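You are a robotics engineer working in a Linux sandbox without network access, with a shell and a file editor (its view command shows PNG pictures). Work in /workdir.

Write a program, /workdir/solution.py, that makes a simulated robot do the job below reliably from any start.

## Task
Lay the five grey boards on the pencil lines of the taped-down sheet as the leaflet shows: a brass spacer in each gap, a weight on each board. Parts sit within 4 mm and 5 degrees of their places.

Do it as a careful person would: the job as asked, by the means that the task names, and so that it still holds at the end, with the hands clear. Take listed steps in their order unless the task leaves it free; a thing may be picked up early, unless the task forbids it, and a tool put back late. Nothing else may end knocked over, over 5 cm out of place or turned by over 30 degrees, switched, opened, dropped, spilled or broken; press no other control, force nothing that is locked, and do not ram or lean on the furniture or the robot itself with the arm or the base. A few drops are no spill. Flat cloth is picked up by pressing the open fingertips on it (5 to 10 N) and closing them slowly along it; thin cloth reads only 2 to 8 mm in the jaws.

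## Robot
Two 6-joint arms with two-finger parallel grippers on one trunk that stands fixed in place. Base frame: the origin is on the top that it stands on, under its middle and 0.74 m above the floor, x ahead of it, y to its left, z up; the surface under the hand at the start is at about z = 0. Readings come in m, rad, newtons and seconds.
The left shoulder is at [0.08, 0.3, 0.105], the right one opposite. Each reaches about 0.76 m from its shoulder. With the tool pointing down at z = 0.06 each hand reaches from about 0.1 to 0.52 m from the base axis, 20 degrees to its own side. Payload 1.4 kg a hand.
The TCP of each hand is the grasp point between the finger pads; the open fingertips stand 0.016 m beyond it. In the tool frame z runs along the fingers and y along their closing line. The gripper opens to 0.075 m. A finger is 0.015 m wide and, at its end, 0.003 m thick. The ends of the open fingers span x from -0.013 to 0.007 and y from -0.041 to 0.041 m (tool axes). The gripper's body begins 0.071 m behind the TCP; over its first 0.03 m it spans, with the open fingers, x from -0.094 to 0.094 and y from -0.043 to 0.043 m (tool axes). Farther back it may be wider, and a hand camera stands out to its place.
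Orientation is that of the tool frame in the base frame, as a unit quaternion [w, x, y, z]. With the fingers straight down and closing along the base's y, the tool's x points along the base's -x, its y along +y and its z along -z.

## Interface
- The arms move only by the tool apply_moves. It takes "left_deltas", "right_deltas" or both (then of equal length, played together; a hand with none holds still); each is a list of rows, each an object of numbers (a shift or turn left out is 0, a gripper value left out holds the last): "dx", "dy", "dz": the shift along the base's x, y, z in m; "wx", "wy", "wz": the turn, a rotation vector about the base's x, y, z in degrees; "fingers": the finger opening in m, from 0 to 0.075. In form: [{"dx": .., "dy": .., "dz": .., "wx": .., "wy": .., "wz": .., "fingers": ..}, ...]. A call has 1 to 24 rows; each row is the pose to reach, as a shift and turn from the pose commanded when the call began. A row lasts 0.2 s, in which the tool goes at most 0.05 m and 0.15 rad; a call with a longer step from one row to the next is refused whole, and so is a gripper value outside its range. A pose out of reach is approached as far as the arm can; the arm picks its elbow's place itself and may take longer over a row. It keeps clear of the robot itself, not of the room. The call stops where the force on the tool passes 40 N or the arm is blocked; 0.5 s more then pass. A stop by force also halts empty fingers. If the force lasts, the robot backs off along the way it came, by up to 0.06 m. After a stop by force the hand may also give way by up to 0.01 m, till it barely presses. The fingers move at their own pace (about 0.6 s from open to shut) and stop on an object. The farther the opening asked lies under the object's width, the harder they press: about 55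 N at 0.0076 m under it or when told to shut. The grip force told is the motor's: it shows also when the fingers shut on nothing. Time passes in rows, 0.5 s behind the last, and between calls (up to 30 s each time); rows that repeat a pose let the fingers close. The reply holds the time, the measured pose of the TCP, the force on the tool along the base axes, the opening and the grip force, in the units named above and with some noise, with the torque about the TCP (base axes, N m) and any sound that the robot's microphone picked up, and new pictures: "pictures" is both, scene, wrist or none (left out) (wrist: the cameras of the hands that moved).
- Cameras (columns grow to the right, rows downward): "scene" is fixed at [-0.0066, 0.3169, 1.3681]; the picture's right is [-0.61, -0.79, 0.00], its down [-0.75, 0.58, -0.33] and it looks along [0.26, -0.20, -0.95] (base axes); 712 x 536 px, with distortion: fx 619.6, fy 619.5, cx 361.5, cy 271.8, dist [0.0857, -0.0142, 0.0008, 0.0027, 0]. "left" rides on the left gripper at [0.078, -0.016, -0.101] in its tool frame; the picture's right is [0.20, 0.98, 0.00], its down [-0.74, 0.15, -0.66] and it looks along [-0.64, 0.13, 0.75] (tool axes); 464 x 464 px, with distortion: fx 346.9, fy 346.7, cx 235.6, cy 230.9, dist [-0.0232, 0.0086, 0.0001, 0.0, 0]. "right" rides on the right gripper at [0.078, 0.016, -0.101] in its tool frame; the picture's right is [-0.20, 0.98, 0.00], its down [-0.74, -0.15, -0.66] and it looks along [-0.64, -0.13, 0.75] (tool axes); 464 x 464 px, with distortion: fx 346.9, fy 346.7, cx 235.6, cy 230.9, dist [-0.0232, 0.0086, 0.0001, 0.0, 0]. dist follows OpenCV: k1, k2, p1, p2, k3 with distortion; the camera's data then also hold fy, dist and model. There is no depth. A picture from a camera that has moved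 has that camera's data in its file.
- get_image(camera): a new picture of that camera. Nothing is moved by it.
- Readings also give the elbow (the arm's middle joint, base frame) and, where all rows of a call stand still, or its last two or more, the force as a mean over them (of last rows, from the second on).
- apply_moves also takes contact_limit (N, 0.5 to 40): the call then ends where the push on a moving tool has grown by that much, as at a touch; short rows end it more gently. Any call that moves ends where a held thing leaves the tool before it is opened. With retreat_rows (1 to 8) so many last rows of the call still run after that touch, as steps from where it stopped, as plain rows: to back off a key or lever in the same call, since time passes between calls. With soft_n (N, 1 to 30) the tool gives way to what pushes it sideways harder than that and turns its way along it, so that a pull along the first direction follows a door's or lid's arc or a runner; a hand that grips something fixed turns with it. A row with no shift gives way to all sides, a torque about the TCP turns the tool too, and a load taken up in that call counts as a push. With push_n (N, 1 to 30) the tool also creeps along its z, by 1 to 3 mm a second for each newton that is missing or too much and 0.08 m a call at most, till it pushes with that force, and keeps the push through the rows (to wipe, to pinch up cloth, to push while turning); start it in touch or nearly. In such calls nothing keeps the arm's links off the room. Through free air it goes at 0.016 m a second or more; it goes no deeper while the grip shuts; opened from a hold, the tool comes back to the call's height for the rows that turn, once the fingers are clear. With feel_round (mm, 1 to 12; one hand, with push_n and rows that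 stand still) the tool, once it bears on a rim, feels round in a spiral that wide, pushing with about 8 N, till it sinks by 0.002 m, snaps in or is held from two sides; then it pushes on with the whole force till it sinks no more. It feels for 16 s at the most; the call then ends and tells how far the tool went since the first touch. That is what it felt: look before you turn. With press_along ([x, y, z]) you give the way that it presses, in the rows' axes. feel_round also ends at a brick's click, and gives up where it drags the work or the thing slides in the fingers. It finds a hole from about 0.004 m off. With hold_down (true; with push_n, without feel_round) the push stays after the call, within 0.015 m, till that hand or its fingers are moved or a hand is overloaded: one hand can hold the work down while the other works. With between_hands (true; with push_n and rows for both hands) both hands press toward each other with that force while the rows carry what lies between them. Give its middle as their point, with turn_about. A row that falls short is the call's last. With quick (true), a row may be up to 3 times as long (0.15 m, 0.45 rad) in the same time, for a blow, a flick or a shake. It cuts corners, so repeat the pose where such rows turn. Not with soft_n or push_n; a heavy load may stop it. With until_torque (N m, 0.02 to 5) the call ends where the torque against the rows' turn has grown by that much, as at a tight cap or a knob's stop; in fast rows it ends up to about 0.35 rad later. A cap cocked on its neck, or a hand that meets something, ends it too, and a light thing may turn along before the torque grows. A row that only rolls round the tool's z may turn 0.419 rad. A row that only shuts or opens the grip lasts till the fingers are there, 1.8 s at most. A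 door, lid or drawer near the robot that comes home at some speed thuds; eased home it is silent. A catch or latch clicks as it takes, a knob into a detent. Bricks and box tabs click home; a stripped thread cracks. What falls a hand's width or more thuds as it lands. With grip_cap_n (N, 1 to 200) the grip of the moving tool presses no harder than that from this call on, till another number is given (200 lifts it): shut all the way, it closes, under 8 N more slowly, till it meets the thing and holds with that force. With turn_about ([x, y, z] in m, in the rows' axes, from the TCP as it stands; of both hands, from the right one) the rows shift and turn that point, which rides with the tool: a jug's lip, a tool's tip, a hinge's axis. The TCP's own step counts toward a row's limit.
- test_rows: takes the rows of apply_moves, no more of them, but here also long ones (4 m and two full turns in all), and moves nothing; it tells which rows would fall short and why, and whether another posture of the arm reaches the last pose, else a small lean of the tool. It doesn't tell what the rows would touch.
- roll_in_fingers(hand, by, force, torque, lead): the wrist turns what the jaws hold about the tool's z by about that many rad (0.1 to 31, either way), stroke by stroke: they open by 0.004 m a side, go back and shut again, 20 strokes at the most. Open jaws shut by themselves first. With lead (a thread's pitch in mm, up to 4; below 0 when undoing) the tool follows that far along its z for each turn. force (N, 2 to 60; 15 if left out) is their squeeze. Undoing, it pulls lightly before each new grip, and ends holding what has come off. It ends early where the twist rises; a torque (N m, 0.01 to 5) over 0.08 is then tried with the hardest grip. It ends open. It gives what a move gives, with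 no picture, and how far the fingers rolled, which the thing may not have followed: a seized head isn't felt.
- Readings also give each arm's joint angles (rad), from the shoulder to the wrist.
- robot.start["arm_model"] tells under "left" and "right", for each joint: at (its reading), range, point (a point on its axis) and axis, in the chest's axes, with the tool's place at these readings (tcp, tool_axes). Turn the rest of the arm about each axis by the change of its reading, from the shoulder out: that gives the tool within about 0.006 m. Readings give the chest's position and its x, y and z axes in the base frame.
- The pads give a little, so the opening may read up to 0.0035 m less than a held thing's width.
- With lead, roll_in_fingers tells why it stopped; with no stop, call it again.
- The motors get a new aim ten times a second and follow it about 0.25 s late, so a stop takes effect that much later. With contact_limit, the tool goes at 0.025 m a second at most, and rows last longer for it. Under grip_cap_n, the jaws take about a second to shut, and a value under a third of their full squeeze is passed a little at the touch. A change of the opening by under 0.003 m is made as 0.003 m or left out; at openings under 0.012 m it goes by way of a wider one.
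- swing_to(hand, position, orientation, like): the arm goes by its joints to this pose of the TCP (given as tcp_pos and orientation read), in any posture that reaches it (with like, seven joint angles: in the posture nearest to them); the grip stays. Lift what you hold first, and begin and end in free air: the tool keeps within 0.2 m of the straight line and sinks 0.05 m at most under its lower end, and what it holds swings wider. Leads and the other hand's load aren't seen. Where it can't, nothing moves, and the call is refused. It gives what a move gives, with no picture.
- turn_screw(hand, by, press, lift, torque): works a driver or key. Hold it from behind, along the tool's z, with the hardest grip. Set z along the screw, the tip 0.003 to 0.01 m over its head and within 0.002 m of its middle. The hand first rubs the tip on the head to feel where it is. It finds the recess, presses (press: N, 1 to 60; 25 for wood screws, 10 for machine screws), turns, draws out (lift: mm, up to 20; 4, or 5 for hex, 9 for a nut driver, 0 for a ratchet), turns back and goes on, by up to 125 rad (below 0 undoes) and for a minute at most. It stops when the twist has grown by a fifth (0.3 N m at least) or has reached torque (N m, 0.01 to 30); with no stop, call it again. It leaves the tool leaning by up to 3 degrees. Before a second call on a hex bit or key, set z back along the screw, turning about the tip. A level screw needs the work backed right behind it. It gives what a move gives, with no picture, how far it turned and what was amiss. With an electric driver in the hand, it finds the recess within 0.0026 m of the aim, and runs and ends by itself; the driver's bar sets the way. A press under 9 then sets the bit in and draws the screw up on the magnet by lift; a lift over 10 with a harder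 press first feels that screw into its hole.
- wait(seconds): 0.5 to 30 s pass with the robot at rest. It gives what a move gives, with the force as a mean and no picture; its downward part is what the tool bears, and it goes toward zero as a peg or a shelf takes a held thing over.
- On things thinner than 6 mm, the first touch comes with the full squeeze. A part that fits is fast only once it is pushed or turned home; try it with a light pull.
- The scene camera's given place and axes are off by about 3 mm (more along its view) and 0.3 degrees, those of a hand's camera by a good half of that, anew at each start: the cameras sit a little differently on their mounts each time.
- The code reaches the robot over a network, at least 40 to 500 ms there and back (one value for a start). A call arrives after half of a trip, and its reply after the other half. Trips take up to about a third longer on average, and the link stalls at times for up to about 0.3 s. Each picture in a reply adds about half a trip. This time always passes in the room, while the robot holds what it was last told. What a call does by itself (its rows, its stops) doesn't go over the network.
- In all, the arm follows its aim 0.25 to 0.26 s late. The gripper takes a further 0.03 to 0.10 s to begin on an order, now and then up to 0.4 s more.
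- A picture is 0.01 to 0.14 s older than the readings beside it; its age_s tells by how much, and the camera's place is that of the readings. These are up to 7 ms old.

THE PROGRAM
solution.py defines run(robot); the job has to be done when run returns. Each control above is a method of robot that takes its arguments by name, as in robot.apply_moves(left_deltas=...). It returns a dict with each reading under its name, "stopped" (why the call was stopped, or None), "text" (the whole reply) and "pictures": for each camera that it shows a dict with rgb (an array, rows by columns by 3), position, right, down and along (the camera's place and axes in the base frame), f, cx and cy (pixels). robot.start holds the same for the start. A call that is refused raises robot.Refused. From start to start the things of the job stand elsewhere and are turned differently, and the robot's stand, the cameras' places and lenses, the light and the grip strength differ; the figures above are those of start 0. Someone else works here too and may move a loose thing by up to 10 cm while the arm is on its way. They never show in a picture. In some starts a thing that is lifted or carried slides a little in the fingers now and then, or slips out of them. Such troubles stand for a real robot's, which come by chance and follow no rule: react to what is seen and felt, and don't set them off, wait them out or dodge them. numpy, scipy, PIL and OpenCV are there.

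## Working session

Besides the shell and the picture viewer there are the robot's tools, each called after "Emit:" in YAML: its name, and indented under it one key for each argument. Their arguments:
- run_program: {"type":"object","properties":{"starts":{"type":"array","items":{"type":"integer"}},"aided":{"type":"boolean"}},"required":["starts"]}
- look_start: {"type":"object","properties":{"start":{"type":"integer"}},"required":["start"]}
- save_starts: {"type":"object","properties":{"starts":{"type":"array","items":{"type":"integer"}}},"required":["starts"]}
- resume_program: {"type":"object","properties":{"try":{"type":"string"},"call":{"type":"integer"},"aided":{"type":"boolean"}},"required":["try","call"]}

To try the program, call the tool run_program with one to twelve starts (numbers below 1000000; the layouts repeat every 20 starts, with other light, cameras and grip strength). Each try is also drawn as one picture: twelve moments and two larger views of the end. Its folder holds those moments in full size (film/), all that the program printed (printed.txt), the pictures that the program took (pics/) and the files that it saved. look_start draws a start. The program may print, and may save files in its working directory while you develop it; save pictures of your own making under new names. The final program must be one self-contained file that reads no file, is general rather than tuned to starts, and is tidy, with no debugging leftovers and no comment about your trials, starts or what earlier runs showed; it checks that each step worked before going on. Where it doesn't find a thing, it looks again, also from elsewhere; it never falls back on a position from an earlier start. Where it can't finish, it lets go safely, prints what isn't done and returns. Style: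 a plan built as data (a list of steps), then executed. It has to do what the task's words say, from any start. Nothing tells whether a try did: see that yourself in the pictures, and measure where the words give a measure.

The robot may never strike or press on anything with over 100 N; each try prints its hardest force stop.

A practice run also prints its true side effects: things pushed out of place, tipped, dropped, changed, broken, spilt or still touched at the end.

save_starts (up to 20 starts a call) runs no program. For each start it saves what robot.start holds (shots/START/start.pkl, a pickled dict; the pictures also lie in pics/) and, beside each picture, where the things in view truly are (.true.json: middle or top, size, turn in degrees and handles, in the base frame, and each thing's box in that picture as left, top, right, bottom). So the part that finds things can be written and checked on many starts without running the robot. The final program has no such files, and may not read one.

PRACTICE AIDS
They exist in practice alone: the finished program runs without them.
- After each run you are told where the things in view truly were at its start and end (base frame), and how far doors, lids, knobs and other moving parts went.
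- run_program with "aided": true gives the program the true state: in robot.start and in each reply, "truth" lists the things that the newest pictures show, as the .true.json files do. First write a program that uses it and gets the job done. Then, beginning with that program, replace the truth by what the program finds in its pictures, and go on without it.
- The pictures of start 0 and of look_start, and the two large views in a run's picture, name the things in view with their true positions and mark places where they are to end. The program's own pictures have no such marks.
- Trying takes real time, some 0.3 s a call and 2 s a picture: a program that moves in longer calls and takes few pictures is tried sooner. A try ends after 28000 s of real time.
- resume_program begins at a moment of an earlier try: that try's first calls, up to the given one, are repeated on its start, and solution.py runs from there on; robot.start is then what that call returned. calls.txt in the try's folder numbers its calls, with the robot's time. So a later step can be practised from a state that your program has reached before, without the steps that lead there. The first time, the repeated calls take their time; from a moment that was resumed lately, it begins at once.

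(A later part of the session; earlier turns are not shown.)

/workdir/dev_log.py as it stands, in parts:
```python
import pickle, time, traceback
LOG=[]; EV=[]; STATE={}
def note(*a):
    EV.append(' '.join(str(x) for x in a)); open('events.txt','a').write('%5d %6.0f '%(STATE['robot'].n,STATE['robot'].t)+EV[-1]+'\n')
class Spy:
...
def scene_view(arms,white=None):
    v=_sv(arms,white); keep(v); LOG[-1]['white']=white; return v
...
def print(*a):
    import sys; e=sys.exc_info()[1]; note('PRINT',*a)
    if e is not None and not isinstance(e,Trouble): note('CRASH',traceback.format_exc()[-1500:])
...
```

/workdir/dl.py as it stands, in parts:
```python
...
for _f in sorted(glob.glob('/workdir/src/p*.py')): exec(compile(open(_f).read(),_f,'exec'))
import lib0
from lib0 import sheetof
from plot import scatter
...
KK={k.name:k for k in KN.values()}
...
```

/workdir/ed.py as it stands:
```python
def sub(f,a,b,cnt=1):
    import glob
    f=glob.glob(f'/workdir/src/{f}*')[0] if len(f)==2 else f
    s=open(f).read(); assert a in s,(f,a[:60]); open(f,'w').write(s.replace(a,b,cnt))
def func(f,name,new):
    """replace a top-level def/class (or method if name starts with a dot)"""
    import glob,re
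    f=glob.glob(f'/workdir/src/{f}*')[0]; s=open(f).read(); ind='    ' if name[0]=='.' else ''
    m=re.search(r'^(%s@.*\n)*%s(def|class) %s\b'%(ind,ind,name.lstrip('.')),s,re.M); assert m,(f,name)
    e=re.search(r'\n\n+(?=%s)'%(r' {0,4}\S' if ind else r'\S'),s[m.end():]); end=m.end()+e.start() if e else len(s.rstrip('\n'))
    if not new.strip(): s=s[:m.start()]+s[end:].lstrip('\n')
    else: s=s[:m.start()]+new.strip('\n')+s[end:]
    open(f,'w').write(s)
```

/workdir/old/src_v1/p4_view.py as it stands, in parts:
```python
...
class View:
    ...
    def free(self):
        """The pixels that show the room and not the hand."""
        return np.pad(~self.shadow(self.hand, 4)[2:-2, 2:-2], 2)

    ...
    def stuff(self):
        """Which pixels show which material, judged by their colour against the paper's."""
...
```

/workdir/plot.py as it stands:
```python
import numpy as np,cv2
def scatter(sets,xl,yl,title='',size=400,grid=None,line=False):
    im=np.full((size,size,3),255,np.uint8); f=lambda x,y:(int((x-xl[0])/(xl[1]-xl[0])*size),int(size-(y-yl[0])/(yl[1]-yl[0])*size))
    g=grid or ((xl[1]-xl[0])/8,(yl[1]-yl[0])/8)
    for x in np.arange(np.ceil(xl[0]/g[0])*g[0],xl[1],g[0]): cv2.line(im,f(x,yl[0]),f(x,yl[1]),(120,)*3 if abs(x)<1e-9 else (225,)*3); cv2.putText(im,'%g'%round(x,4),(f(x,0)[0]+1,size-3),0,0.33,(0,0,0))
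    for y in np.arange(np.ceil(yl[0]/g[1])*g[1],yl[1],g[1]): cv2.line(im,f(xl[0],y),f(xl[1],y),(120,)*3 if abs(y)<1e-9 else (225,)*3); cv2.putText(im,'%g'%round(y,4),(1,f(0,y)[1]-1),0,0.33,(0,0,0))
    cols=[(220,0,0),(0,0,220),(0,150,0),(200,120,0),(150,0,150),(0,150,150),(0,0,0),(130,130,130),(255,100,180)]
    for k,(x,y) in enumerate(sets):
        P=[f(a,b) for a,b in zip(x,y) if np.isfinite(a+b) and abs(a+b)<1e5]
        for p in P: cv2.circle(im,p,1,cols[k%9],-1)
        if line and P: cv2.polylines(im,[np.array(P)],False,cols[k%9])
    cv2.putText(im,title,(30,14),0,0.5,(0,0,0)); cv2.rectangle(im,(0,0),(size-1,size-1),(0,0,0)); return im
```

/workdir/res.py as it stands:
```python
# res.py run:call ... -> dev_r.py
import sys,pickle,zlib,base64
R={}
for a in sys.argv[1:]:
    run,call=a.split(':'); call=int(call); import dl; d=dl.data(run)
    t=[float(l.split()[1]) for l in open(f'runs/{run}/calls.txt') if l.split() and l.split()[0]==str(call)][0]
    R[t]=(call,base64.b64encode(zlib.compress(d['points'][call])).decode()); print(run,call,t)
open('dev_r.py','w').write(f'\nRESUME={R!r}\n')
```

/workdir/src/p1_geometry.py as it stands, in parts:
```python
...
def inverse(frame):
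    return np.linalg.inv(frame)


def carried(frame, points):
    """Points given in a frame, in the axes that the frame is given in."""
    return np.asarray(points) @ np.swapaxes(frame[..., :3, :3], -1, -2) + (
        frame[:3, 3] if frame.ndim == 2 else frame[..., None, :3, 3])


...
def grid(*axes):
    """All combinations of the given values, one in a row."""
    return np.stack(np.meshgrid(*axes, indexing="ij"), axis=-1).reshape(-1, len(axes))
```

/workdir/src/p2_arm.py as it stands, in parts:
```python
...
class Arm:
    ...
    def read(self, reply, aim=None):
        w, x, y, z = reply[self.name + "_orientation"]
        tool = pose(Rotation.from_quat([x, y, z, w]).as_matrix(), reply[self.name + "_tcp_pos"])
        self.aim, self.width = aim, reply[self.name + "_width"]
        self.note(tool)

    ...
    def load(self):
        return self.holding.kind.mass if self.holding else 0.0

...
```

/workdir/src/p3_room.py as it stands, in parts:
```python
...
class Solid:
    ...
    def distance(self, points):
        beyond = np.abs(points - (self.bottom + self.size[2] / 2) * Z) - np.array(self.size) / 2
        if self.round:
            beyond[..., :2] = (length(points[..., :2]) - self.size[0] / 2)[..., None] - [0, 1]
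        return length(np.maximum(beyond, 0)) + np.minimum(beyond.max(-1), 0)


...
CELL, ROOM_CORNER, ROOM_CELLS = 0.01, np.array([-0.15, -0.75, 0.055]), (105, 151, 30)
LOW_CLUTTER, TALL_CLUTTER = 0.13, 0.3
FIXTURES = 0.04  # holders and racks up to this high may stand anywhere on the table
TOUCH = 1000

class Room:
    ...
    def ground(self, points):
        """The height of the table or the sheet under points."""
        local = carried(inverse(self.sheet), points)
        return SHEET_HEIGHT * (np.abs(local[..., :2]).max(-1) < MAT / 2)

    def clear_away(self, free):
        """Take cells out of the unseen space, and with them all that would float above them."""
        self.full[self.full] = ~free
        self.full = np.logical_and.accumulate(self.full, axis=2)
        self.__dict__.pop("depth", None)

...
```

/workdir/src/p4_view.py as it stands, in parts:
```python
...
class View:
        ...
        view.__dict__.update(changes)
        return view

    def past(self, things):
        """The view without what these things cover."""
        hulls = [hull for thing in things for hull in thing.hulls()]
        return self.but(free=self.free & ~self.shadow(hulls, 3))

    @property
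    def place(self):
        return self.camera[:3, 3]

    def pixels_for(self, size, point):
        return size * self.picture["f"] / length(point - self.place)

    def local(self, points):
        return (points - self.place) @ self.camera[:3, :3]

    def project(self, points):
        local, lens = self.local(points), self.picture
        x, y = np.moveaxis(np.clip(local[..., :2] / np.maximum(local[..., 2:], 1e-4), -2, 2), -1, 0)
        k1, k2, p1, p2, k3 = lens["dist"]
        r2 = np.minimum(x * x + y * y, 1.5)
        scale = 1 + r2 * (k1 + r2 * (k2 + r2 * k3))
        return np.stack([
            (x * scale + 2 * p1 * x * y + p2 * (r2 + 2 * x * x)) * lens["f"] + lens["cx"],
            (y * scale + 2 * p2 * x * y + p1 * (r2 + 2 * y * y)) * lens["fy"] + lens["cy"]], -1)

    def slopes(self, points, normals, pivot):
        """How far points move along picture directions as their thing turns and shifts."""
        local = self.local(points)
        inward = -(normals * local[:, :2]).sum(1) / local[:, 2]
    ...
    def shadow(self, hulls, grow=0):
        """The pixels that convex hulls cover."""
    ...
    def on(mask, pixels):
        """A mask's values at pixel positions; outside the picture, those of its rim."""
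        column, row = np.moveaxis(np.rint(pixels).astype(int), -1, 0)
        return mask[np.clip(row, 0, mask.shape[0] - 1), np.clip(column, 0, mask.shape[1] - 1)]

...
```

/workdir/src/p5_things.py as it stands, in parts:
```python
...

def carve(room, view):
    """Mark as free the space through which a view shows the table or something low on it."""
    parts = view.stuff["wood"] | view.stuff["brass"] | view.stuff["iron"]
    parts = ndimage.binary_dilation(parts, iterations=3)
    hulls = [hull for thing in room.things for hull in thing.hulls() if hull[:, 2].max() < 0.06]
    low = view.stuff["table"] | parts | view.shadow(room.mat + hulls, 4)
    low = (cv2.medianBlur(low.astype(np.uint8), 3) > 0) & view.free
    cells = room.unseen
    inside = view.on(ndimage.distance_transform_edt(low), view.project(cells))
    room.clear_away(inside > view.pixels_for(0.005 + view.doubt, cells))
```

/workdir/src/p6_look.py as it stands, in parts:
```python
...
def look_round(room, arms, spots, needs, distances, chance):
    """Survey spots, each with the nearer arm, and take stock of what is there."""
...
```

```bash
cd /workdir && cat src/p9_job.py
```

```text
# ---------------------------------------------------------------- the job

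FAR, NEAR, LEFT, RIGHT = (1, 0), (-1, 0), (0, 1), (0, -1)
SIDES = {(0, 0): "middle", FAR: "far", NEAR: "near", LEFT: "left", RIGHT: "right"}


@dataclass(frozen=True)
class Lay:
    """Lay a part in the middle of the sheet, or on the side that `side` points to."""
    kind: Kind
    side: tuple = (0, 0)

    def __str__(self):
        return f"lay {self.kind.name} ({SIDES[self.side]})"


@dataclass(frozen=True)
class Look:
    """A step that moves no part; `way` names the method of Job that does it."""
    way: str
    what: str

    def __str__(self):
        return f"{self.way} {self.what}"


PLAN = [
    Look("find", "the sheet"),
    Look("calibrate", "the arms"),
    Look("survey", "the table"),
    Lay(FLOOR),
    Lay(LARGE_WEIGHT),
    Lay(LONG_WALL, RIGHT), Lay(LONG_WALL, LEFT),
    Lay(SHORT_WALL, FAR), Lay(SHORT_WALL, NEAR),
    Look("review", "the boards"),
    Lay(SPACER, FAR), Lay(SPACER, LEFT), Lay(SPACER, RIGHT), Lay(SPACER, NEAR),
    Look("review", "the spacers"),
    Lay(SMALL_WEIGHT, FAR), Lay(SMALL_WEIGHT, LEFT),
    Lay(SMALL_WEIGHT, RIGHT), Lay(SMALL_WEIGHT, NEAR),
    Look("review", "the whole layout"),
]

TRIES = 17
EASE = 1.5 * MM  # the gaps are left this much wider than drawn, so that the spacers drop in


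class Layout:
    """Where the parts belong on the sheet, and how well those that are there lie."""

    def __init__(self, sheet):
        self.sheet, self.parts = sheet, {}

    def keep_only(self, things):
        self.parts = {step: thing for step, thing in self.parts.items() if thing in things}

    def place(self, step):
        """A step's place as drawn; its y axis points away from the middle."""
        edge = np.abs(step.side) @ FLOOR_SIZE / 2
        wall = (edge + GAP + WALL_HEIGHT / 2, BOARD / 2)
        out, height = {FLOOR: (0, BOARD / 2), LARGE_WEIGHT: (0, BOARD), LONG_WALL: wall,
                       SHORT_WALL: wall, SPACER: (edge + GAP / 2, BOARD - 0.002),
                       SMALL_WEIGHT: (edge + GAP + 0.028, BOARD)}[step.kind]
        facing = about(Z, np.arctan2(-step.side[0], step.side[1]))
        return self.sheet @ pose(facing) @ shift(0, out, height)

    def gap(self, side):
        """Where the floor's edge and the wall's edge pass the two ends of a spacer's place."""
        place, edges = self.place(Lay(SPACER, side)), []
        for step, sign in ((Lay(FLOOR), -1), (Lay(LONG_WALL if side[1] else SHORT_WALL, side), 1)):
            drawn = self.place(step)
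            lies = nearest_like(self.parts[step], drawn) if step in self.parts else drawn
            ends = grid([-0.035, 0.035], [sign * GAP / 2], [0])
            edges.append(carried(inverse(place) @ lies @ inverse(drawn) @ place, ends)[:, 1])
        return np.array(edges)

    def overhang(self, side):
        """How far the floor's edge lies beyond its pencil line."""
        return self.gap(side)[0].mean() + GAP / 2

    def goal(self, step):
        """A step's place, suited to where the boards before it have come to lie."""
        place = self.place(step)
        if step.kind in WALLS:
            ease = 0 if Lay(SPACER, step.side) in self.parts else EASE
            return place @ shift(0, np.clip(self.overhang(step.side) + ease, 0, 2 * MM), 0)
        if step.kind is SPACER:
            left, right = self.gap(step.side).mean(0)
            return place @ pose(about(Z, (right - left) / 0.07), [0, (left + right) / 2, 0])
        return place

    def offsets(self, step, frame):
        """A part's tilt and turn (degrees) and its shift along, out and up (mm) from a pose."""
        thing = self.parts[step]
        off = difference(inverse(frame) @ nearest_like(thing, frame), np.eye(4))
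        yaw = 0 if step.kind.stuff == "iron" else abs(off[2])
        along, out, up = (thing.middle - Thing(step.kind, frame).middle) @ frame[:3, :3] / MM
        return length(off[:2]) / DEG, yaw / DEG, abs(along), abs(out), up

    def miss(self, step):
        """The share of the allowed 4 mm and 5 degrees that a part uses up."""
        _, yaw, along, out, _ = self.offsets(step, self.place(step))
        return max(np.hypot(along, out) / 4, yaw / 5)

    def lies_well(self, step, leniency):
        """Whether a part lies flat, well within its tolerance, and leaves the next ones room."""
        tilt, yaw, along, out, up = self.offsets(step, self.goal(step))
        spaced = [other.side for other in self.parts if other.kind is SPACER]
        if step.kind is FLOOR and len(spaced) < NUMBERS[SPACER]:
            fault = max(np.hypot(along, out) / 1.3, yaw / 0.9, tilt / 3)
        elif step.kind in WALLS and step.side not in spaced:
            fault = max(along / 2, (out + 0.6 * yaw) / 1.3, tilt / 2)
        elif step.kind is SPACER:  # its rib has to be down in the gap
            fault = max((up + tilt / 10) / 1.3, tilt / 7.5)
        else:
            fault = tilt / 4
        allowed = 0.98 - (0.4 if step.kind.stuff == "iron" else 0.28) * (1 - leniency)
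        if step.kind in (*WALLS, SPACER):  # they cannot lie farther in than the floor lets them
            allowed = max(allowed, min(self.overhang(step.side) / (4 * MM) + 0.15, 0.98))
        return fault < 1 + leniency and self.miss(step) < allowed


class Job:
    def __init__(self, robot):
        self.robot, self.chance = robot, np.random.default_rng(0)
        self.arms = [Arm(robot, name) for name in ("left", "right")]
        self.room = self.layout = None
        self.arm = self.move = self.focus = None  # the arm, move and thing last worked with
        self.looks, self.passed = set(), set()
        self.tries, self.failures = Counter(), Counter()

    def done(self, step):
        if isinstance(step, Look):
            return step in self.looks
        return self.layout and step in self.layout.parts and self.layout.parts[step].laid

    def in_doubt(self, step):
        return isinstance(step, Lay) and not self.layout.lies_well(step, 1)

    def next_step(self, plan):
        """The first step that is not done; but a wall lost on its way may cover laid boards."""
        left = [step for step in plan if not self.done(step)]
        urgent = [step for step in left if isinstance(step, Lay) and step.kind in WALLS
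                  and self.tries[step] and step not in self.layout.parts]
        return next(iter(urgent[::-1] + left), None)

    def execute(self, plan):
        """Work at the next step, again and again, until none is left."""
        upset = False
        while step := self.next_step(plan):
            if self.tries[step] > TRIES:
                raise Trouble(f"too many tries to {step}")
            try:
                if upset:
                    self.recover()
                    upset = False
                elif isinstance(step, Look):
                    getattr(self, step.way)()
                    self.looks.add(step)
                elif self.lay(step):
                    self.looks -= set(plan[plan.index(step):])
                    self.tries[step] += 1
            except MISHAPS as trouble:
                print(f"{step}: {trouble}")
                upset = True
                self.tries[step] += 5 if isinstance(trouble, Missing) else 1
            if self.layout:
                self.layout.keep_only(self.room.things)

    # Getting ready.

    def find(self):
        """Draw both arms in, and find the sheet."""
        for arm in self.arms:
            rises = [raised(arm, arm.joints, rise) for rise in (0.03, 0.11) if arm.tool[2, 3] < 0.2]
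            arm.follow([*rises, rest_posture(arm)])
        for scene, view in self.overviews():
            if (sheet := find_sheet(view)) is not None:
                self.room = Room(sheet, self.arms, paper_white([scene], sheet))
                self.layout = Layout(sheet)
                self.room.places = [Thing(step.kind, self.layout.place(step))
                                    for step in PLAN if isinstance(step, Lay)]
                return
        raise Trouble("the sheet was not found")

    def calibrate(self):
        for arm in self.arms:
            if not arm.sight:
                calibrate(self.room, self.take(arm))

    def survey(self):
        search(self.room, self.arms, GRIPS, 1, self.chance)

    def overviews(self):
        """Scene views with the arms here and there, each with a view to seek the sheet in."""
        yield (scene_view(self.arms),) * 2
        for by_hand, arm, bearing in itertools.product((False, True), self.arms, (-40, -65)):
            arm.follow([rest_posture(arm, bearing * DEG)])
            scene = scene_view(self.arms)
            view = hand_view(arm) if by_hand else scene
            arm.follow([rest_posture(arm)])
            yield scene, view

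    def take(self, arm):
        """Make this the working arm; the other one gets out of its way."""
        for other in self.arms:
            if other is not arm:
                park(self.room, other)
        self.arm = arm
        return arm

    # Doing a step.

    def lay(self, step):
        """Do the next thing that a step needs; tells whether that was to move its part."""
        thing = self.layout.parts.get(step) or self.adopt(step)
        if thing and not thing.measured:
            self.measure(thing)
        elif thing and self.layout.lies_well(step, self.leniency(step)):
            thing.laid = True
            self.passed.add(step)
        else:
            self.advance(step)
            return True
        return False

    def leniency(self, step):
        """It grows with the tries, and once a part has been found to lie well.

        At 1 it allows the whole tolerance. More is granted only at last, to get on with the rest.
        """
        spent = self.tries[step] / TRIES + 0.2 * (step in self.passed)
        return np.interp(spent, [0, 0.7, 0.8, 1], [0, 1, 1, 3])

    def adopt(self, step):
        """Take a loose thing for a step's part if it lies near enough to be pushed or left."""
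        place = self.layout.place(step)
        for thing in self.loose(step.kind):
            off = difference(nearest_like(thing, place), place)
            near = length(off[3:]) < 0.012 and length(off[:3]) < 12 * DEG
            if near or thing.kind is FLOOR and thing.flat and self.room.ground(thing.middle):
                self.layout.parts[step] = thing
                return thing
        return None

    def advance(self, step):
        """Bring a part to its place or nearer to it."""
        def whim(arm, grips):
            return (self.chance.uniform(0, 3 * self.tries[step], len(grips))
                    + [10 * self.failures[step, arm, grip] for grip in grips])

        room, goal, parts = self.room, self.layout.goal(step), self.layout.parts
        self.focus = thing = parts.get(step)
        if thing and thing.flat and (how := best_push(room, self.arms, thing, goal, whim)):
            push(room, self.take(how[0]), thing, *how[1:])
            return
        things = [thing] if thing else self.loose(step.kind)
        self.focus = self.chance.choice(things)
        self.move = move = best_move(room, self.arms, things, goal, whim)
        self.focus = move.thing
        self.take(move.arm)
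        parts.pop(step, None)
        try:
            if pick(room, move):
                put(room, move.arm, move.goal, move.final, self.chance)
                if move.final:
                    parts[step] = move.thing
        except Trouble:
            self.failures[step, move.arm, move.grip] += 1
            raise

    def measure(self, thing):
        """Measure a part on the sheet closely, with the arm that has the better view."""
        self.focus = thing
        lean = self.chance.normal(0, 0.3 * min(self.failures[thing.kind], 2), 3) * [1, 1, 0]
        options = {arm: overlooks(self.room, arm, thing, lean) for arm in self.arms}
        arm = min(self.arms, key=lambda arm: options[arm][0] + 3 * (arm is not self.arm))
        reach = 0.008 if len(self.layout.parts) > 1 else 0.03
        self.failures[thing.kind] += 1
        locate(self.room, self.take(arm), thing, options[arm][1], reach,
               0.002 if thing.kind is SPACER else 0.3 * MM)
        self.failures[thing.kind] = 0

    def loose(self, kind):
        """The unused things of a kind that are next in turn; if none is known it is sought.

        What has fallen comes first, for it may lie on the others, and then what is on the sheet.
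        """
        for thoroughness in range(4):
            ranks = {thing: (thing.fallen, self.room.ground(thing.middle))
                     for thing in self.room.things
                     if thing.kind is kind and thing not in self.layout.parts.values()}
            if ranks:
                return [thing for thing in ranks if ranks[thing] == max(ranks.values())]
            if thoroughness < 3:
                search(self.room, self.arms, [kind], thoroughness, self.chance)
        raise Missing(f"no {kind.name} was found")

    def look_about(self, middle, radius):
        spots = grid(*[np.arange(-4, 5) * radius / 4] * 2, [0])
        spots = middle * [1, 1, 0] + spots[length(spots) < 1.05 * radius]
        look_round(self.room, self.arms, spots, np.full(len(spots), 1.8), (0.22, 0.28), self.chance)

    def review(self):
        """Look over all that is laid; what seems to have moved is no longer done."""
        self.look_about(self.room.sheet[:3, 3], 0.11)

    # When something goes wrong.

    def empty_hands(self):
        """Set down what a hand still holds, open the fingers and get them clear."""
        for arm in self.arms:
            if arm.holding and not still_held(arm):
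                self.room.things.remove(arm.holding)
                arm.holding = None
            if arm.holding:
                with suppress(*MISHAPS):
                    put(self.room, arm, self.move.goal, False, self.chance)
            if arm.holding:
                put_down_anywhere(self.room, arm)
            if arm.tool[2, 3] < 0.1:
                arm.relax()
                arm.grip(min(arm.width + 0.008, WIDEST))
                with suppress(Trouble):
                    arm.follow([raised(arm, arm.joints, 0.04)])

    def recover(self):
        """Empty the hands, and look what has become of the thing last worked with."""
        self.empty_hands()
        for arm in self.arms:
            with suppress(Trouble):
                arm.find_aim()
        if self.focus:
            self.look_about(self.focus.middle, 0.12)


def run(robot):
    job = Job(robot)
    try:
        job.execute(PLAN)
    except Trouble as trouble:
        print(f"Giving up: {trouble}.")
    with suppress(*MISHAPS):
        job.empty_hands()
    for arm in job.arms if job.room else ():
        with suppress(*MISHAPS):
            park(job.room, arm)
    left = [str(step) for step in PLAN if not job.done(step) or job.in_doubt(step)]
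    print("Not done: " + ", ".join(left) + "." if left else "All steps are done.")
```

```bash
cd /workdir && cat src/p6_look.py; cat t172.py
```

```text
# ---------------------------------------------------------------- looking

GAZE_ANGLE = 21 * DEG
GAZE = about(Y, -GAZE_ANGLE) @ Z  # from the camera past the fingertips, in tool axes
SIGHTINGS = 10


def gazes(arm, targets, distances, bearings, slants, twists=(0,)):
    """Reachable postures that show points from these distances, bearings, slants and twists.

    The bearing is reckoned from the way out of the arm's foot, the slant from straight down.
    """
    choices = grid(range(len(targets)), distances, bearings, slants, twists)
    index, distance, bearing, slant, twist = choices.T
    target = np.asarray(targets)[index.astype(int)]
    out = target - arm.foot[:3, 3]
    hand = (about(Z, np.arctan2(out[:, 1], out[:, 0]) + bearing * DEG)
            @ about(Y, GAZE_ANGLE - slant * DEG) @ DOWN @ about(GAZE, twist * DEG))
    place = target - distance[:, None] * (hand @ GAZE) - hand @ arm.mount()[:3, 3]
    joints, room = arm.solve(pose(hand, place))
    return joints[room > 0.08]


def calibrate(room, arm):
    """Learn an arm's errors from the pencil lines, seen from postures far apart."""
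    joints = gazes(arm, [room.sheet[:3, 3]], (0.25, 0.3, 0.36, 0.42), range(-60, 61, 20),
                   range(25, 61, 8), range(-90, 91, 30))
    risks = room.risk(arm, joints, WIDEST, margin=0.08)
    joints = joints[risks < risks.min() + 2]
    novelty, views = 3 - 0.1 * length(joints - joints.mean(0)), []
    chance = np.random.default_rng(0)
    for _ in range(4 * SIGHTINGS):
        goal = joints[novelty.argmax()]
        novelty = np.minimum(novelty, length((joints - goal) * [1.5, 1, 1, 1, 1, 0.6]))
        try:
            travel(room, arm, goal)
        except NoWay:
            continue
        view = hand_view(arm)
        draws = chance.multivariate_normal(arm.errors.ravel(), arm.doubt,
                                           6 if len(arm.sightings) > 3 else 40)
        guesses = [view.camera @ inverse(arm.camera_at(arm.joints, 0, errors.reshape(-1, 6)))
                   @ room.sheet for errors in draws]
        seen = fit_lines(view, [room.sheet] + guesses)
        if seen is not None:
            views.append(view.but(camera=room.sheet @ inverse(seen) @ view.camera))
            arm.calibrate(views[-1].camera)
        if len(arm.sightings) >= SIGHTINGS and views:
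            arm.white, arm.sight = paper_white(views, room.sheet), view.but(camera=np.eye(4))
            return
    raise Trouble(f"the {arm.name} hand could not make out the pencil lines")


def park(room, arm):
    if length(arm.joints - rest_posture(arm)) > 0.1:
        travel(room, arm, rest_posture(arm), WIDEST)


def survey(room, arm, spots, needs, distances, chance):
    """Views that show spots from several sides, as often as each needs; `needs` is used up."""
    targets = chance.choice(len(spots), 90, p=needs / needs.sum())
    targets = spots[targets] + chance.normal(0, 0.015, (90, 3)) * [1, 1, 0]
    bearings = (-45, -20, 5, 30) + chance.uniform(0, 15, 4)
    joints = gazes(arm, targets, distances, bearings, (18, 32, 46, 58))
    cameras = arm.tool_at(joints) @ arm.mount()
    rays = spots + 0.02 * Z - cameras[:, None, :3, 3]
    sight = arm.sight.shows(rays @ cameras[:, :3, :3])
    rays, away = unit(rays), length(rays)
    worth = sight * np.minimum(distances[-1] / away, 1) ** 2 * np.clip(-1.5 * rays[..., 2], 0, 1)
    views = []
    for _ in range(9 * bool(len(joints))):
        gains = np.minimum(worth, needs).sum(1)
        best = np.argsort(-gains)[:60]
        gains = gains[best] / (1 + room.risk(arm, joints[best], WIDEST, margin=0.04) / 3)
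        if gains.max() < 2:
            break
        chosen = best[gains.argmax()]
        try:
            travel(room, arm, joints[chosen], WIDEST)
        except NoWay:
            worth[length(joints - joints[chosen]) < 0.3] = 0
            continue
        views.append(hand_view(arm, room.mat))
        carve(room, views[-1])
        needs -= np.minimum(worth[chosen], needs)
        worth *= np.minimum(length(rays - rays[chosen]) / 0.35, 1) ** (worth[chosen] > 0)
    return views


def look_round(room, arms, spots, needs, distances, chance):
    """Survey spots, each with the nearer arm, and take stock of what is there."""
    away = np.array([length(spots - arm.foot[:3, 3]) + 0.08 * arm.side for arm in arms])
    views = []
    for index, arm in enumerate(arms):
        own = needs * (away.argmin(0) == index)
        for _ in range(3):
            if own.sum() > 0.15 * min(needs.sum(), 50):
                park(room, arms[1 - index])
                views += survey(room, arm, spots, own, distances, chance)
    take_stock(room, views, spots[needs > 0])


def search(room, arms, kinds, thoroughness, chance):
    """Look for things of some kinds.

    With growing thoroughness: where the scene camera shows their like (0), also where it does
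    not show the table (1), or all over (2).
    """
    for arm in arms:
        park(room, arm)
    scene = scene_view(arms, room.white)
    carve(room, scene)
    scene = scene.past(room.things)
    spots = carried(room.sheet, grid(np.arange(TABLE_NEAR + 0.02, TABLE_FAR - 0.01, 0.03),
                                     np.arange(TABLE_LEFT - 0.04, -0.75, -0.03), [-SHEET_HEIGHT]))
    away = np.min([length(spots - arm.foot[:3, 3]) for arm in arms], axis=0)
    spots = spots[(away > 0.08) & (away < 0.72) & (spots[:, 0] > -0.08) & (spots[:, 1] > -0.62)]
    patches = spots[:, None] + grid(*[np.linspace(-0.018, 0.018, 7)] * 2, [0.02])
    stuffs = np.any([scene.stuff[kind.stuff] for kind in kinds], axis=0)
    likely = scene.shows(patches, stuffs).mean(1) > 0.08
    hidden = scene.shows(patches, scene.stuff["table"]).mean(1) < 0.7
    needs = np.where(likely, 1.8, 0.8 * np.maximum(thoroughness + hidden - 1, 0))
    if needs.any():
        look_round(room, arms, spots, needs, (0.26, 0.33), chance)


def sight(room, arm):
    """A view from the hand, and the pose that takes true places to those the arm reckons with.

    Over the sheet, the pencil lines and the laid boards tell where the camera truly is.
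    """
    view = hand_view(arm, room.mat)
    paper = view.shadow([carried(room.sheet, rectangle(PAPER, PAPER))], 3)
    paper &= ~view.shadow([thing.hulls()[0] for thing in room.things if thing.flat], -3)
    view.stuff["brass"] |= view.glare & ~paper
    if not room.ground(arm.tool[:3, 3]) and not view.shows(room.sheet[:3, 3]):
        return view.but(doubt=0.7 * MM), np.eye(4)
    bare = view.past(room.things)
    boards = [(thing, *unblocked(room, [view], thing))
              for thing in room.things if thing.laid and thing.flat]

    def measure(sheet, radius):
        pixels = max(view.pixels_for(radius, arm.tool[:3, 3]), 2.0)
        parts = [line_misses(bare, sheet, round(pixels))]
        for board, own in boards:
            frame = sheet @ inverse(room.sheet) @ board.pose
            parts.append(outline_misses(own, board.kind, frame, round(pixels), sheet[:3, 3])[:3])
        slopes, misses, found = (np.concatenate(column) for column in zip(*parts))
        return slopes, misses, trusted(misses, found, pixels)

    radii = np.array([3.5, 3, 2, 1.5, 0, 0, 0]) * MM
    sheet = refine(room.sheet, measure, [0.3 * DEG] * 3 + [1.5 * MM] * 3, radii)[0]
    drift = sheet @ inverse(room.sheet)
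    return view.but(camera=inverse(drift) @ view.camera, doubt=0.25 * MM), drift


def two_sides(arm, thing, joints, costs, apart):
    """Of postures with their costs, two that show a thing from different sides; the better last."""
    cameras = arm.tool_at(joints) @ arm.mount()
    rays = unit(thing.middle - cameras[:, :3, 3])
    shown = arm.sight.shows(carried(inverse(cameras), balls_on(thing.hulls())[:, :3])).mean(1)
    facing = np.abs(rays @ thing.pose[:3, 2]) if thing.kind.stuff == "card" else 1
    costs = costs + 15 * (1 - shown) + 40 * np.maximum(0.45 - facing, 0)
    best = costs[0].argmin()
    other = (costs[-1] + 40 * np.maximum(apart - length(rays - rays[best]), 0)).argmin()
    return costs[0, best], joints[[other, best]]


def close_ups(room, arm, thing, tool):
    """Two postures that show a thing; the second is so near a tool pose that it errs alike."""
    back, tilt, swing = grid((0.03, 0.055, 0.08, 0.11), np.arange(-24, 37, 12) * DEG,
                             np.arange(-24, 25, 12) * DEG).T
    out = unit((thing.middle - arm.foot[:3, 3]) * [1, 1, 0])
    rotations = turn(np.outer(tilt, np.cross(out, Z)) + np.outer(swing, out))
    joints, slack = arm.solve(turned(tool @ shift(np.outer(-back, Z)), tool[:3, 3], rotations))
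    costs = room.risk(arm, joints, WIDEST) + TOUCH * (slack < 0.04) + 6 * np.hypot(tilt, swing)
    return two_sides(arm, thing, joints, costs + np.outer([50, 10], back), 0.3)[1]


def overlooks(room, arm, thing, lean):
    """A cost and two postures that show a thing steeply; `lean` biases the way they look."""
    joints = gazes(arm, [thing.middle], (0.19, 0.23), range(-60, 61, 20), range(8, 60, 10),
                   (-30, 0, 30))
    if not len(joints):
        return np.inf, joints
    rays = unit(thing.middle - (arm.tool_at(joints) @ arm.mount())[:, :3, 3])
    sight_lines = thing.middle - rays[:, None] * [[0.03], [0.045], [0.06]]
    hidden = room.clearance(sight_lines, thing).min(1) < 0.005
    costs = (room.risk(arm, joints, WIDEST) + 5 * hidden + 20 * (1 + rays @ (Z + lean))
             + length(joints - arm.joints))
    return two_sides(arm, thing, joints, costs[None], 0.5)


def locate(room, arm, thing, postures, reach=0.015, height=0.004):
    """Measure a thing closely from some postures; gives the drift of the last look.

    A thing that is not there is struck from the room.
    """
    views, thing.laid = [], False
    for joints in postures:
        travel(room, arm, joints, WIDEST)
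        view, drift = sight(room, arm)
        views.append(view)
    views[-1].doubt = 0.1 * MM
    frame, borne = fit(thing, unblocked(room, views, thing), rest_spread(thing, height), reach)
    if borne < 0.5:
        room.things.remove(thing)
        raise Trouble(f"the {thing.kind.name} is not where it was thought to be")
    thing.pose, thing.measured = frame, True
    return drift


from dl import *
import gzip,dl
ims=[]
for a in sys.argv[1:]:
    run,call=a.split(':'); dl._D[run]=pickle.load(gzip.open(f'runs/{run}/small.gz')); job=jobat(run,int(call)); im=heightmap(job.room)
    p=carried(job.room.sheet,np.array([[-.045,-.535-.06,0],[-.045,-.535+.06,0]])); px=np.rint(np.c_[(ROOM_CELLS[1]-.5-(p[:,1]-ROOM_CORNER[1])/CELL)*3,(ROOM_CELLS[0]-.5-(p[:,0]-ROOM_CORNER[0])/CELL)*3]).astype(np.int32)
    cv2.polylines(im,[px],False,(255,0,255)); ims.append(im)
ims+=[ims[0]*0]*(-len(ims)%4)
cv2.imwrite('v/a.png',np.vstack([np.hstack(ims[i:i+4]) for i in range(0,len(ims),4)])[...,::-1])
```

```bash
cd /workdir && cat > t175.py <<'EOF'
from dl import *
R=pickle.load(open('votes.pkl','rb'))
def simulate(r,rule,upto=None):
    idx=r['idx'].astype(int); n=len(idx); cells=ROOM_CORNER+CELL*idx
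    s=np.zeros(n); known=np.zeros(n,bool)
    for nm,p in r['things']: known|=KK[nm].solids[0].distance(carried(inverse(p),cells))<.035
    for i,name,a,b,c in r['votes'][:upto]:
        th,bl,cd=(np.unpackbits(x)[:n]>0 for x in(a,b,c)); s=rule(s,th,bl,cd,name)
    full=np.zeros(ROOM_CELLS,bool); full[tuple(idx.T)]=(s<=0)&~known
    return np.logical_and.accumulate(full,axis=2)
rules={'now':lambda s,th,bl,cd,nm:s+th,
 'bl.15':lambda s,th,bl,cd,nm:s+th-.15*bl,
 'bl.3':lambda s,th,bl,cd,nm:s+th-.3*bl,
 'bl.5':lambda s,th,bl,cd,nm:s+th-.5*bl,
 'cd.5':lambda s,th,bl,cd,nm:s+th-.5*cd,
 'cd1':lambda s,th,bl,cd,nm:s+th-1*cd,
 }
for k,rule in rules.items():
    worst=[];near=[];tot=[]
    for r in R:
        full=simulate(r,rule)[:,:,:10]; d=CELL*(ndimage.distance_transform_edt(~full)-.5)
        hexp=carried(r['sheet'],grid([-.045],-.535+np.linspace(-.04,.04,9),np.array([.06,.08,.1])-.012))
        dd=ndimage.map_coordinates(d,((hexp-ROOM_CORNER)/CELL).T,order=1); worst.append(dd.max()*1e3)
        cells=ROOM_CORNER+CELL*np.argwhere(full); P=np.array([p[:3,3] for nm,p in r['things'] if nm!='floor board'])
        near.append((KDTree(P[:,:2]).query(cells[:,:2])[0]<.07).sum()); tot.append(len(cells))
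    worst=np.array(worst)
    print(k,'hex gap pct',np.percentile(worst,[25,50,75,90,100]).round(0),'n>15:',(worst>15).sum(),'near',np.percentile(near,[50,90,100]),'tot',np.median(tot),[r['run'][-3:] for r,w in zip(R,worst) if w>20])
EOF
OMP_NUM_THREADS=1 python t175.py
```

```text
now hex gap pct [-3. -1.  5. 15. 78.] n>15: 5 near [ 253.5  770.3 1372. ] tot 27312.0 ['257', '213', '256', '266']
bl.15 hex gap pct [-3. -1.  5. 10. 78.] n>15: 4 near [ 400.5  999.7 1390. ] tot 28388.0 ['257', '256', '266']
bl.3 hex gap pct [-3. -2.  3.  5. 37.] n>15: 1 near [ 600.  1189.4 1509. ] tot 30127.0 ['266']
bl.5 hex gap pct [-4. -3. -1. -0.  1.] n>15: 0 near [ 758.  1427.4 1644. ] tot 33315.0 []
cd.5 hex gap pct [-4. -2. -0.  2. 14.] n>15: 0 near [ 278.   790.8 1390. ] tot 28565.5 []
cd1 hex gap pct [-4. -3. -2. -1.  1.] n>15: 0 near [ 421.   940.7 1465. ] tot 30545.0 []
```

```bash
cd /workdir && python - <<'EOF'
s=open('t175.py').read()
a=s.index("rules={"); b=s.index("for k,rule")
s=s[:a]+"""rules={'cd.6':lambda s,th,bl,cd,nm:s+th-.6*cd,
 'cd.7':lambda s,th,bl,cd,nm:s+th-.7*cd,
 'cd.5bl.1':lambda s,th,bl,cd,nm:s+th-.5*cd-.1*bl,
 'cd.6clip':lambda s,th,bl,cd,nm:np.maximum(s+th-.6*cd,-2),
 }
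"""+s[b:]
open('t175b.py','w').write(s)
EOF
OMP_NUM_THREADS=1 python t175b.py
```

```text
cd.6 hex gap pct [-4. -2. -0.  2. 14.] n>15: 0 near [ 278.   791.5 1390. ] tot 28574.0 []
cd.7 hex gap pct [-4. -2. -0.  2. 14.] n>15: 0 near [ 292.   797.1 1390. ] tot 28711.5 []
cd.5bl.1 hex gap pct [-4. -2. -0.  2. 14.] n>15: 0 near [ 315.5  932.2 1391. ] tot 28957.0 []
cd.6clip hex gap pct [-4. -2. -0.  2. 14.] n>15: 0 near [ 272.   790.8 1390. ] tot 28571.5 []
```

```bash
cd /workdir && python - <<'EOF'
s=open('t175.py').read()
a=s.index("rules={"); b=s.index("for k,rule")
s=s[:a]+"""rules={'cd.6 half scene':lambda s,th,bl,cd,nm:s+(th-.6*cd)*(.5 if nm=='scene' else 1),
 'cd.6 sure3':lambda s,th,bl,cd,nm:np.where(s>=3,s,s+(th-.6*cd)*(.5 if nm=='scene' else 1)),
 }
"""+s[b:]
open('t175b.py','w').write(s)
EOF
OMP_NUM_THREADS=1 python t175b.py; grep -n "\.full\b\|unseen\|clear_away" src/*.py dev_*.py dl.py res.py | cut -c1-150
```

```text
cd.6 half scene hex gap pct [-4. -2.  1.  4. 37.] n>15: 1 near [ 359.5  879.8 1432. ] tot 29088.0 ['266']
cd.6 sure3 hex gap pct [-4. -2.  1.  4. 37.] n>15: 1 near [ 359.5  879.8 1432. ] tot 29088.0 ['266']
src/p2_arm.py:19:    "lag": (np.array([-0.07, 0, -0.01, -0.02, 0, -0.035]) * DEG, np.full(6, 0.03 * DEG)),
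src/p3_room.py:115:        self.full = (low & (self.ground(cells) == 0)).reshape(ROOM_CELLS)
src/p3_room.py:122:    def clear_away(self, free):
src/p3_room.py:123:        """Take cells out of the unseen space, and with them all that would float above them."""
src/p3_room.py:124:        self.full[self.full] = ~free
src/p3_room.py:125:        self.full = np.logical_and.accumulate(self.full, axis=2)
src/p3_room.py:129:    def unseen(self):
src/p3_room.py:130:        return ROOM_CORNER + CELL * np.argwhere(self.full)
src/p3_room.py:134:        """How deep each cell lies in unseen space (below zero: how far from it)."""
src/p3_room.py:135:        return CELL * np.where(self.full, ndimage.distance_transform_edt(self.full) - 0.5,
src/p3_room.py:136:                               0.5 - ndimage.distance_transform_edt(~self.full))
src/p3_room.py:152:        """How far sets of balls reach into unseen space, with a margin."""
src/p5_things.py:304:    votes, voters = np.zeros(points.shape[:2]), np.full(points.shape[:2], 3.0)
src/p5_things.py:400:        local = carried(inverse(thing.pose), room.unseen)
src/p5_things.py:401:        room.clear_away(thing.kind.solids[0].distance(local) < 0.035)
src/p5_things.py:413:    cells = room.unseen
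src/p5_things.py:415:    room.clear_away(inside > view.pixels_for(0.005 + view.doubt, cells))
src/p7_plan.py:117:    costs, openings = np.full(slack.shape, np.inf), np.broadcast_to(openings, slack.shape)
src/p7_plan.py:218:    to_go = {arm: np.full(len(grips), np.inf) for arm in arms}
src/p9_job.py:301:        look_round(self.room, self.arms, spots, np.full(len(spots), 1.8), (0.22, 0.28), self.chance)
dev_log.py:65:    STATE.setdefault('points',{})[STATE['robot'].n]=pickle.dumps(dict(sheet=job.room.sheet,white=job.room.white,full=np.packbits(job.roo
dev_log.py:91:    job.room=Room(d['sheet'],job.arms,d['white']); job.room.full=np.unpackbits(d['full'])[:job.room.full.size].reshape(ROOM_CELLS)>0
dev_log.py:98:        note('NOWAY',arm.name,f1(arm.joints,1/DEG),f1(goal,1/DEG)); STATE.setdefault('noway',[]).append(dict(name=arm.name,joints=arm.jo
dl.py:59:    h=np.zeros(ROOM_CELLS[:2]); ij=np.rint((room.unseen-ROOM_CORNER)/CELL).astype(int); np.maximum.at(h,(ij[:,0],ij[:,1]),room.unseen[:,2])
dl.py:103:    job.room=Room(p['sheet'],job.arms,p['white']); job.room.full=np.unpackbits(p['full'])[:job.room.full.size].reshape(ROOM_CELLS)>0
```

```bash
cd /workdir && cp -r src old/src_0104h && python - <<'EOF'
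from ed import *
sub('p3','''LOW_CLUTTER, TALL_CLUTTER = 0.13, 0.3
''','''LOW_CLUTTER, TALL_CLUTTER = 0.13, 0.3
SURE = 6.0  # a cell with so many votes for being free stays free
''')
sub('p3','''        self.full = (low & (self.ground(cells) == 0)).reshape(ROOM_CELLS)
''','''        self.votes = np.where(low & (self.ground(cells) == 0), 0, SURE).reshape(ROOM_CELLS)
''')
sub('p3','''    def clear_away(self, free):
        """Take cells out of the unseen space, and with them all that would float above them."""
        self.full[self.full] = ~free
        self.full = np.logical_and.accumulate(self.full, axis=2)
        self.__dict__.pop("depth", None)

    @property
    def unseen(self):
        return ROOM_CORNER + CELL * np.argwhere(self.full)

    @cached_property
    def depth(self):
        """How deep each cell lies in unseen space (below zero: how far from it)."""
        return CELL * np.where(self.full, ndimage.distance_transform_edt(self.full) - 0.5,
                               0.5 - ndimage.distance_transform_edt(~self.full))
''','''    @property
    def doubtful(self):
        return ROOM_CORNER + CELL * np.argwhere(self.votes < SURE)

    def vote(self, free):
        """Count votes for or against each doubtful cell's being free."""
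        self.votes[self.votes < SURE] += free
        self.__dict__.pop("depth", None)

    @cached_property
    def depth(self):
        """How deep each cell lies in unseen space (below zero: how far from it); none floats."""
        full = np.logical_and.accumulate(self.votes <= 0, axis=2)
        return CELL * np.where(full, ndimage.distance_transform_edt(full) - 0.5,
                               0.5 - ndimage.distance_transform_edt(~full))
''')
sub('p5','''        local = carried(inverse(thing.pose), room.unseen)
        room.clear_away(thing.kind.solids[0].distance(local) < 0.035)
''','''        local = carried(inverse(thing.pose), room.doubtful)
        room.vote(np.where(thing.kind.solids[0].distance(local) < 0.035, np.inf, 0))
''')
func('p5','carve','''def carve(room, view):
    """Vote for the space through which a view shows the table or something low on it.

    Card counts against it, for a standing board is all but lost to views along it.
    """
    parts = view.stuff["wood"] | view.stuff["brass"] | view.stuff["iron"]
    parts = ndimage.binary_dilation(parts, iterations=3)
    hulls = [hull for thing in room.things for hull in thing.hulls() if hull[:, 2].max() < 0.06]
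    low = view.stuff["table"] | parts | view.shadow(room.mat + hulls, 4)
    low = (cv2.medianBlur(low.astype(np.uint8), 3) > 0) & view.free
    cells = room.doubtful
    pixels, berth = view.project(cells), view.pixels_for(0.005 + view.doubt, cells)
    room.vote((view.on(ndimage.distance_transform_edt(low), pixels) > berth)
              - 0.6 * view.on(view.stuff["card"] & view.free & ~low, pixels))
''')
sub('p6','''    scene = scene_view(arms, room.white)
    carve(room, scene)
    scene = scene.past(room.things)
''','''    whole = scene_view(arms, room.white)
    carve(room, whole)
    scene = whole.past(room.things)
''')
sub('p6','''        look_round(room, arms, spots, needs, (0.26, 0.33), chance)
''','''        look_round(room, arms, spots, needs, (0.26, 0.33), chance)
    carve(room, whole)
''')
s=open('dev_log.py').read()
s=s.replace("LOG=[]; EV=[]; STATE={}\n","LOG=[]; EV=[]; STATE={}\nRoom.full=property(lambda s:np.logical_and.accumulate(s.votes<=0,axis=2),lambda s,f:setattr(s,'votes',np.where(f,0,SURE)))\n")
open('dev_log.py','w').write(s)
s=open('dl.py').read()
s=s.replace("import lib0\n","Room.full=property(lambda s:np.logical_and.accumulate(s.votes<=0,axis=2),lambda s,f:setattr(s,'votes',np.where(f,0,SURE)))\nRoom.unseen=property(lambda s:ROOM_CORNER+CELL*np.argwhere(s.full))\nimport lib0\n",1)
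open('dl.py','w').write(s)
EOF
cat src/p4_view.py | sed -n 1,150p
```

```text
# ---------------------------------------------------------------- pictures

BLOWN = 248  # a pixel's value above this may have been cut off
TABLE_TONE = np.array([0.508, 0.53, 0.546])  # the table's colour against the paper's


def sample(image, pixels):
    """Values of an image at fractional pixel positions (column, row)."""
    where = [pixels[..., 1], pixels[..., 0]]
    if image.ndim == 3:
        return np.stack([sample(image[..., i], pixels) for i in range(image.shape[2])], -1)
    return ndimage.map_coordinates(image, where, order=1, mode="nearest", output=np.float32)


def balanced(rgb, white):
    """Colours against the paper's; a channel that is blown out is made up from the others."""
    blown, rgb = rgb > BLOWN, rgb.astype(np.float32) / np.float32(white)
    rgb = np.where(blown, rgb.max(2, keepdims=True), rgb)
    red, green, blue = np.moveaxis(rgb, 2, 0)
    rgb[..., 0] = np.maximum(red, blown[..., 0] * np.minimum(2 * green - blue, 1.09 * green))
    return rgb


def materials(rgb, on_mat):
    """Which pixels show which material, judged by their colour against the paper's.

    Off the mat, card has to be told from the leaflet, which is nearly as warm.
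    """
    red, green, blue = np.moveaxis(np.log(cv2.GaussianBlur(rgb, (0, 0), 1.1) + 0.02), 2, 0)
    warm, tint = red - blue, green - (red + blue) / 2
    brass = tint > np.maximum(0.125, 0.035 + 0.15 * warm)
    iron = (tint > 0.038) & (warm < np.interp(green, [-1.5, -1], [0.45, 0.15])) & (green < -0.8)
    card = (warm > np.where(on_mat, 0.07, 0.092)) & (warm < 0.27) & (np.abs(tint - 0.015) < 0.03)
    return {"brass": brass & ~iron, "iron": iron, "card": card, "wood": (warm > 0.35) & ~brass,
            "table": (warm < -0.025) & (tint < 0.035) & (green > -1.15)}


def disc(radius):
    return cv2.getStructuringElement(cv2.MORPH_ELLIPSE, (2 * radius + 1,) * 2)


def seams(shade):
    """The pixels along thin dark lines, as where one board lies on another."""
    dips = cv2.morphologyEx(cv2.GaussianBlur(shade, (0, 0), 0.8), cv2.MORPH_BLACKHAT, disc(3))
    labels = ndimage.label(dips > 0.022, np.ones((3, 3)))[0]
    return ndimage.binary_dilation((labels > 0) & (np.bincount(labels.ravel())[labels] > 12))


class View:
    """A picture with the true pose of its camera, which may be off by about `doubt`.

    `free` marks the pixels that are not blocked, at first by the hulls of the hand.
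    """

    def __init__(self, picture, camera, white=None, hand=(), doubt=2 * MM, mat=()):
        self.picture, self.camera, self.doubt = picture, camera, doubt
        rgb = balanced(picture["rgb"], BLOWN if white is None else white)
        self.smooth = cv2.GaussianBlur(rgb, (0, 0), 0.6)
        self.shade = np.log(cv2.GaussianBlur(rgb.mean(2), (0, 0), 0.7) + 0.02)
        self.stuff = materials(rgb, self.shadow(mat))
        self.stuff["card"] &= ~seams(self.shade)
        self.glare = picture["rgb"][..., :2].min(2) > BLOWN
        self.free = np.pad(~self.shadow(hand, 4)[2:-2, 2:-2], 2)

    def but(self, **changes):
        view = copy.copy(self)
        view.__dict__.update(changes)
        return view

    def past(self, things):
        """The view without what these things cover."""
        hulls = [hull for thing in things for hull in thing.hulls()]
        return self.but(free=self.free & ~self.shadow(hulls, 3))

    @property
    def place(self):
        return self.camera[:3, 3]

    def pixels_for(self, size, point):
        return size * self.picture["f"] / length(point - self.place)

    def local(self, points):
        return (points - self.place) @ self.camera[:3, :3]

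    def project(self, points):
        local, lens = self.local(points), self.picture
        x, y = np.moveaxis(np.clip(local[..., :2] / np.maximum(local[..., 2:], 1e-4), -2, 2), -1, 0)
        k1, k2, p1, p2, k3 = lens["dist"]
        r2 = np.minimum(x * x + y * y, 1.5)
        scale = 1 + r2 * (k1 + r2 * (k2 + r2 * k3))
        return np.stack([
            (x * scale + 2 * p1 * x * y + p2 * (r2 + 2 * x * x)) * lens["f"] + lens["cx"],
            (y * scale + 2 * p2 * x * y + p1 * (r2 + 2 * y * y)) * lens["fy"] + lens["cy"]], -1)

    def slopes(self, points, normals, pivot):
        """How far points move along picture directions as their thing turns and shifts."""
        local = self.local(points)
        inward = -(normals * local[:, :2]).sum(1) / local[:, 2]
        pull = np.c_[normals, inward] * self.picture["f"] / local[:, 2:] @ self.camera[:3, :3].T
        return np.hstack([np.cross(points - pivot, pull), pull])

    def shadow(self, hulls, grow=0):
        """The pixels that convex hulls cover."""
        mask = np.zeros(self.shade.shape, np.uint8)
        for hull in hulls:
            if self.local(hull)[:, 2].max() > 0:
                outline = cv2.convexHull(self.project(hull).astype(np.float32))
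                cv2.fillConvexPoly(mask, np.rint(outline * 16).astype(np.int32), 1, shift=4)
        return (cv2.dilate if grow > 0 else cv2.erode)(mask, disc(abs(grow))) > 0

    @staticmethod
    def on(mask, pixels):
        """A mask's values at pixel positions; outside the picture, those of its rim."""
        column, row = np.moveaxis(np.rint(pixels).astype(int), -1, 0)
        return mask[np.clip(row, 0, mask.shape[0] - 1), np.clip(column, 0, mask.shape[1] - 1)]

    def shows(self, points, mask=True):
        """Whether points lie on free pixels, or on those free pixels that a mask marks."""
        return self.on(self.free & mask, self.project(points))


def hand_view(arm, mat=()):
    picture = arm.robot.get_image(camera=arm.name)["pictures"][arm.name]
    arm.note(camera_pose(picture) @ inverse(arm.nominal_mount))
    tool, reach = arm.tool, arm.side * (arm.width / 2 + np.array([-0.034, 0.03]))
    hulls = [*finger_hulls(arm.width), grid([-0.02, 0.008], reach, [-0.074, -0.063]),
             grid([-0.094, 0.004], [-0.048, 0.048], [-0.1, -0.071])]
    hulls = [carried(tool, hull) for hull in hulls]
    return View(picture, tool @ arm.mount(), arm.white, hulls, mat=mat)


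def arm_hulls(arm):
    """Rough hulls round the links and the hand of an arm."""
    places = np.vstack([0 * X, forward(arm.side, arm.joints)[1][1:5]]) + arm.foot[:3, 3]
    ball = 0.042 * unit(grid(*[(-1, 0, 1)] * 3))
    hand = carried(arm.tool, HAND_BALLS[:, :3] * [1, arm.side, 1])[:, None] + 0.5 * ball
    return [*(np.vstack([a + ball, b + ball]) for a, b in zip(places, places[1:])),
            np.vstack(hand), *(carried(arm.tool, hull) for hull in finger_hulls(arm.width))]


def scene_view(arms, white=None):
    picture = arms[0].robot.get_image(camera="scene")["pictures"]["scene"]
    hulls = [hull for arm in arms for hull in arm_hulls(arm)]
    return View(picture, camera_pose(picture), white, hulls, 5 * MM)


def paper_white(views, sheet):
    """The paper's colour in one camera's views; where it is blown out, the table's tells it."""
    spots = grid(np.arange(-0.35, 0.16, 0.01), np.arange(-0.35, 0.35, 0.01), [0])
    points, out = carried(sheet, spots), np.abs(spots).max(1)
```

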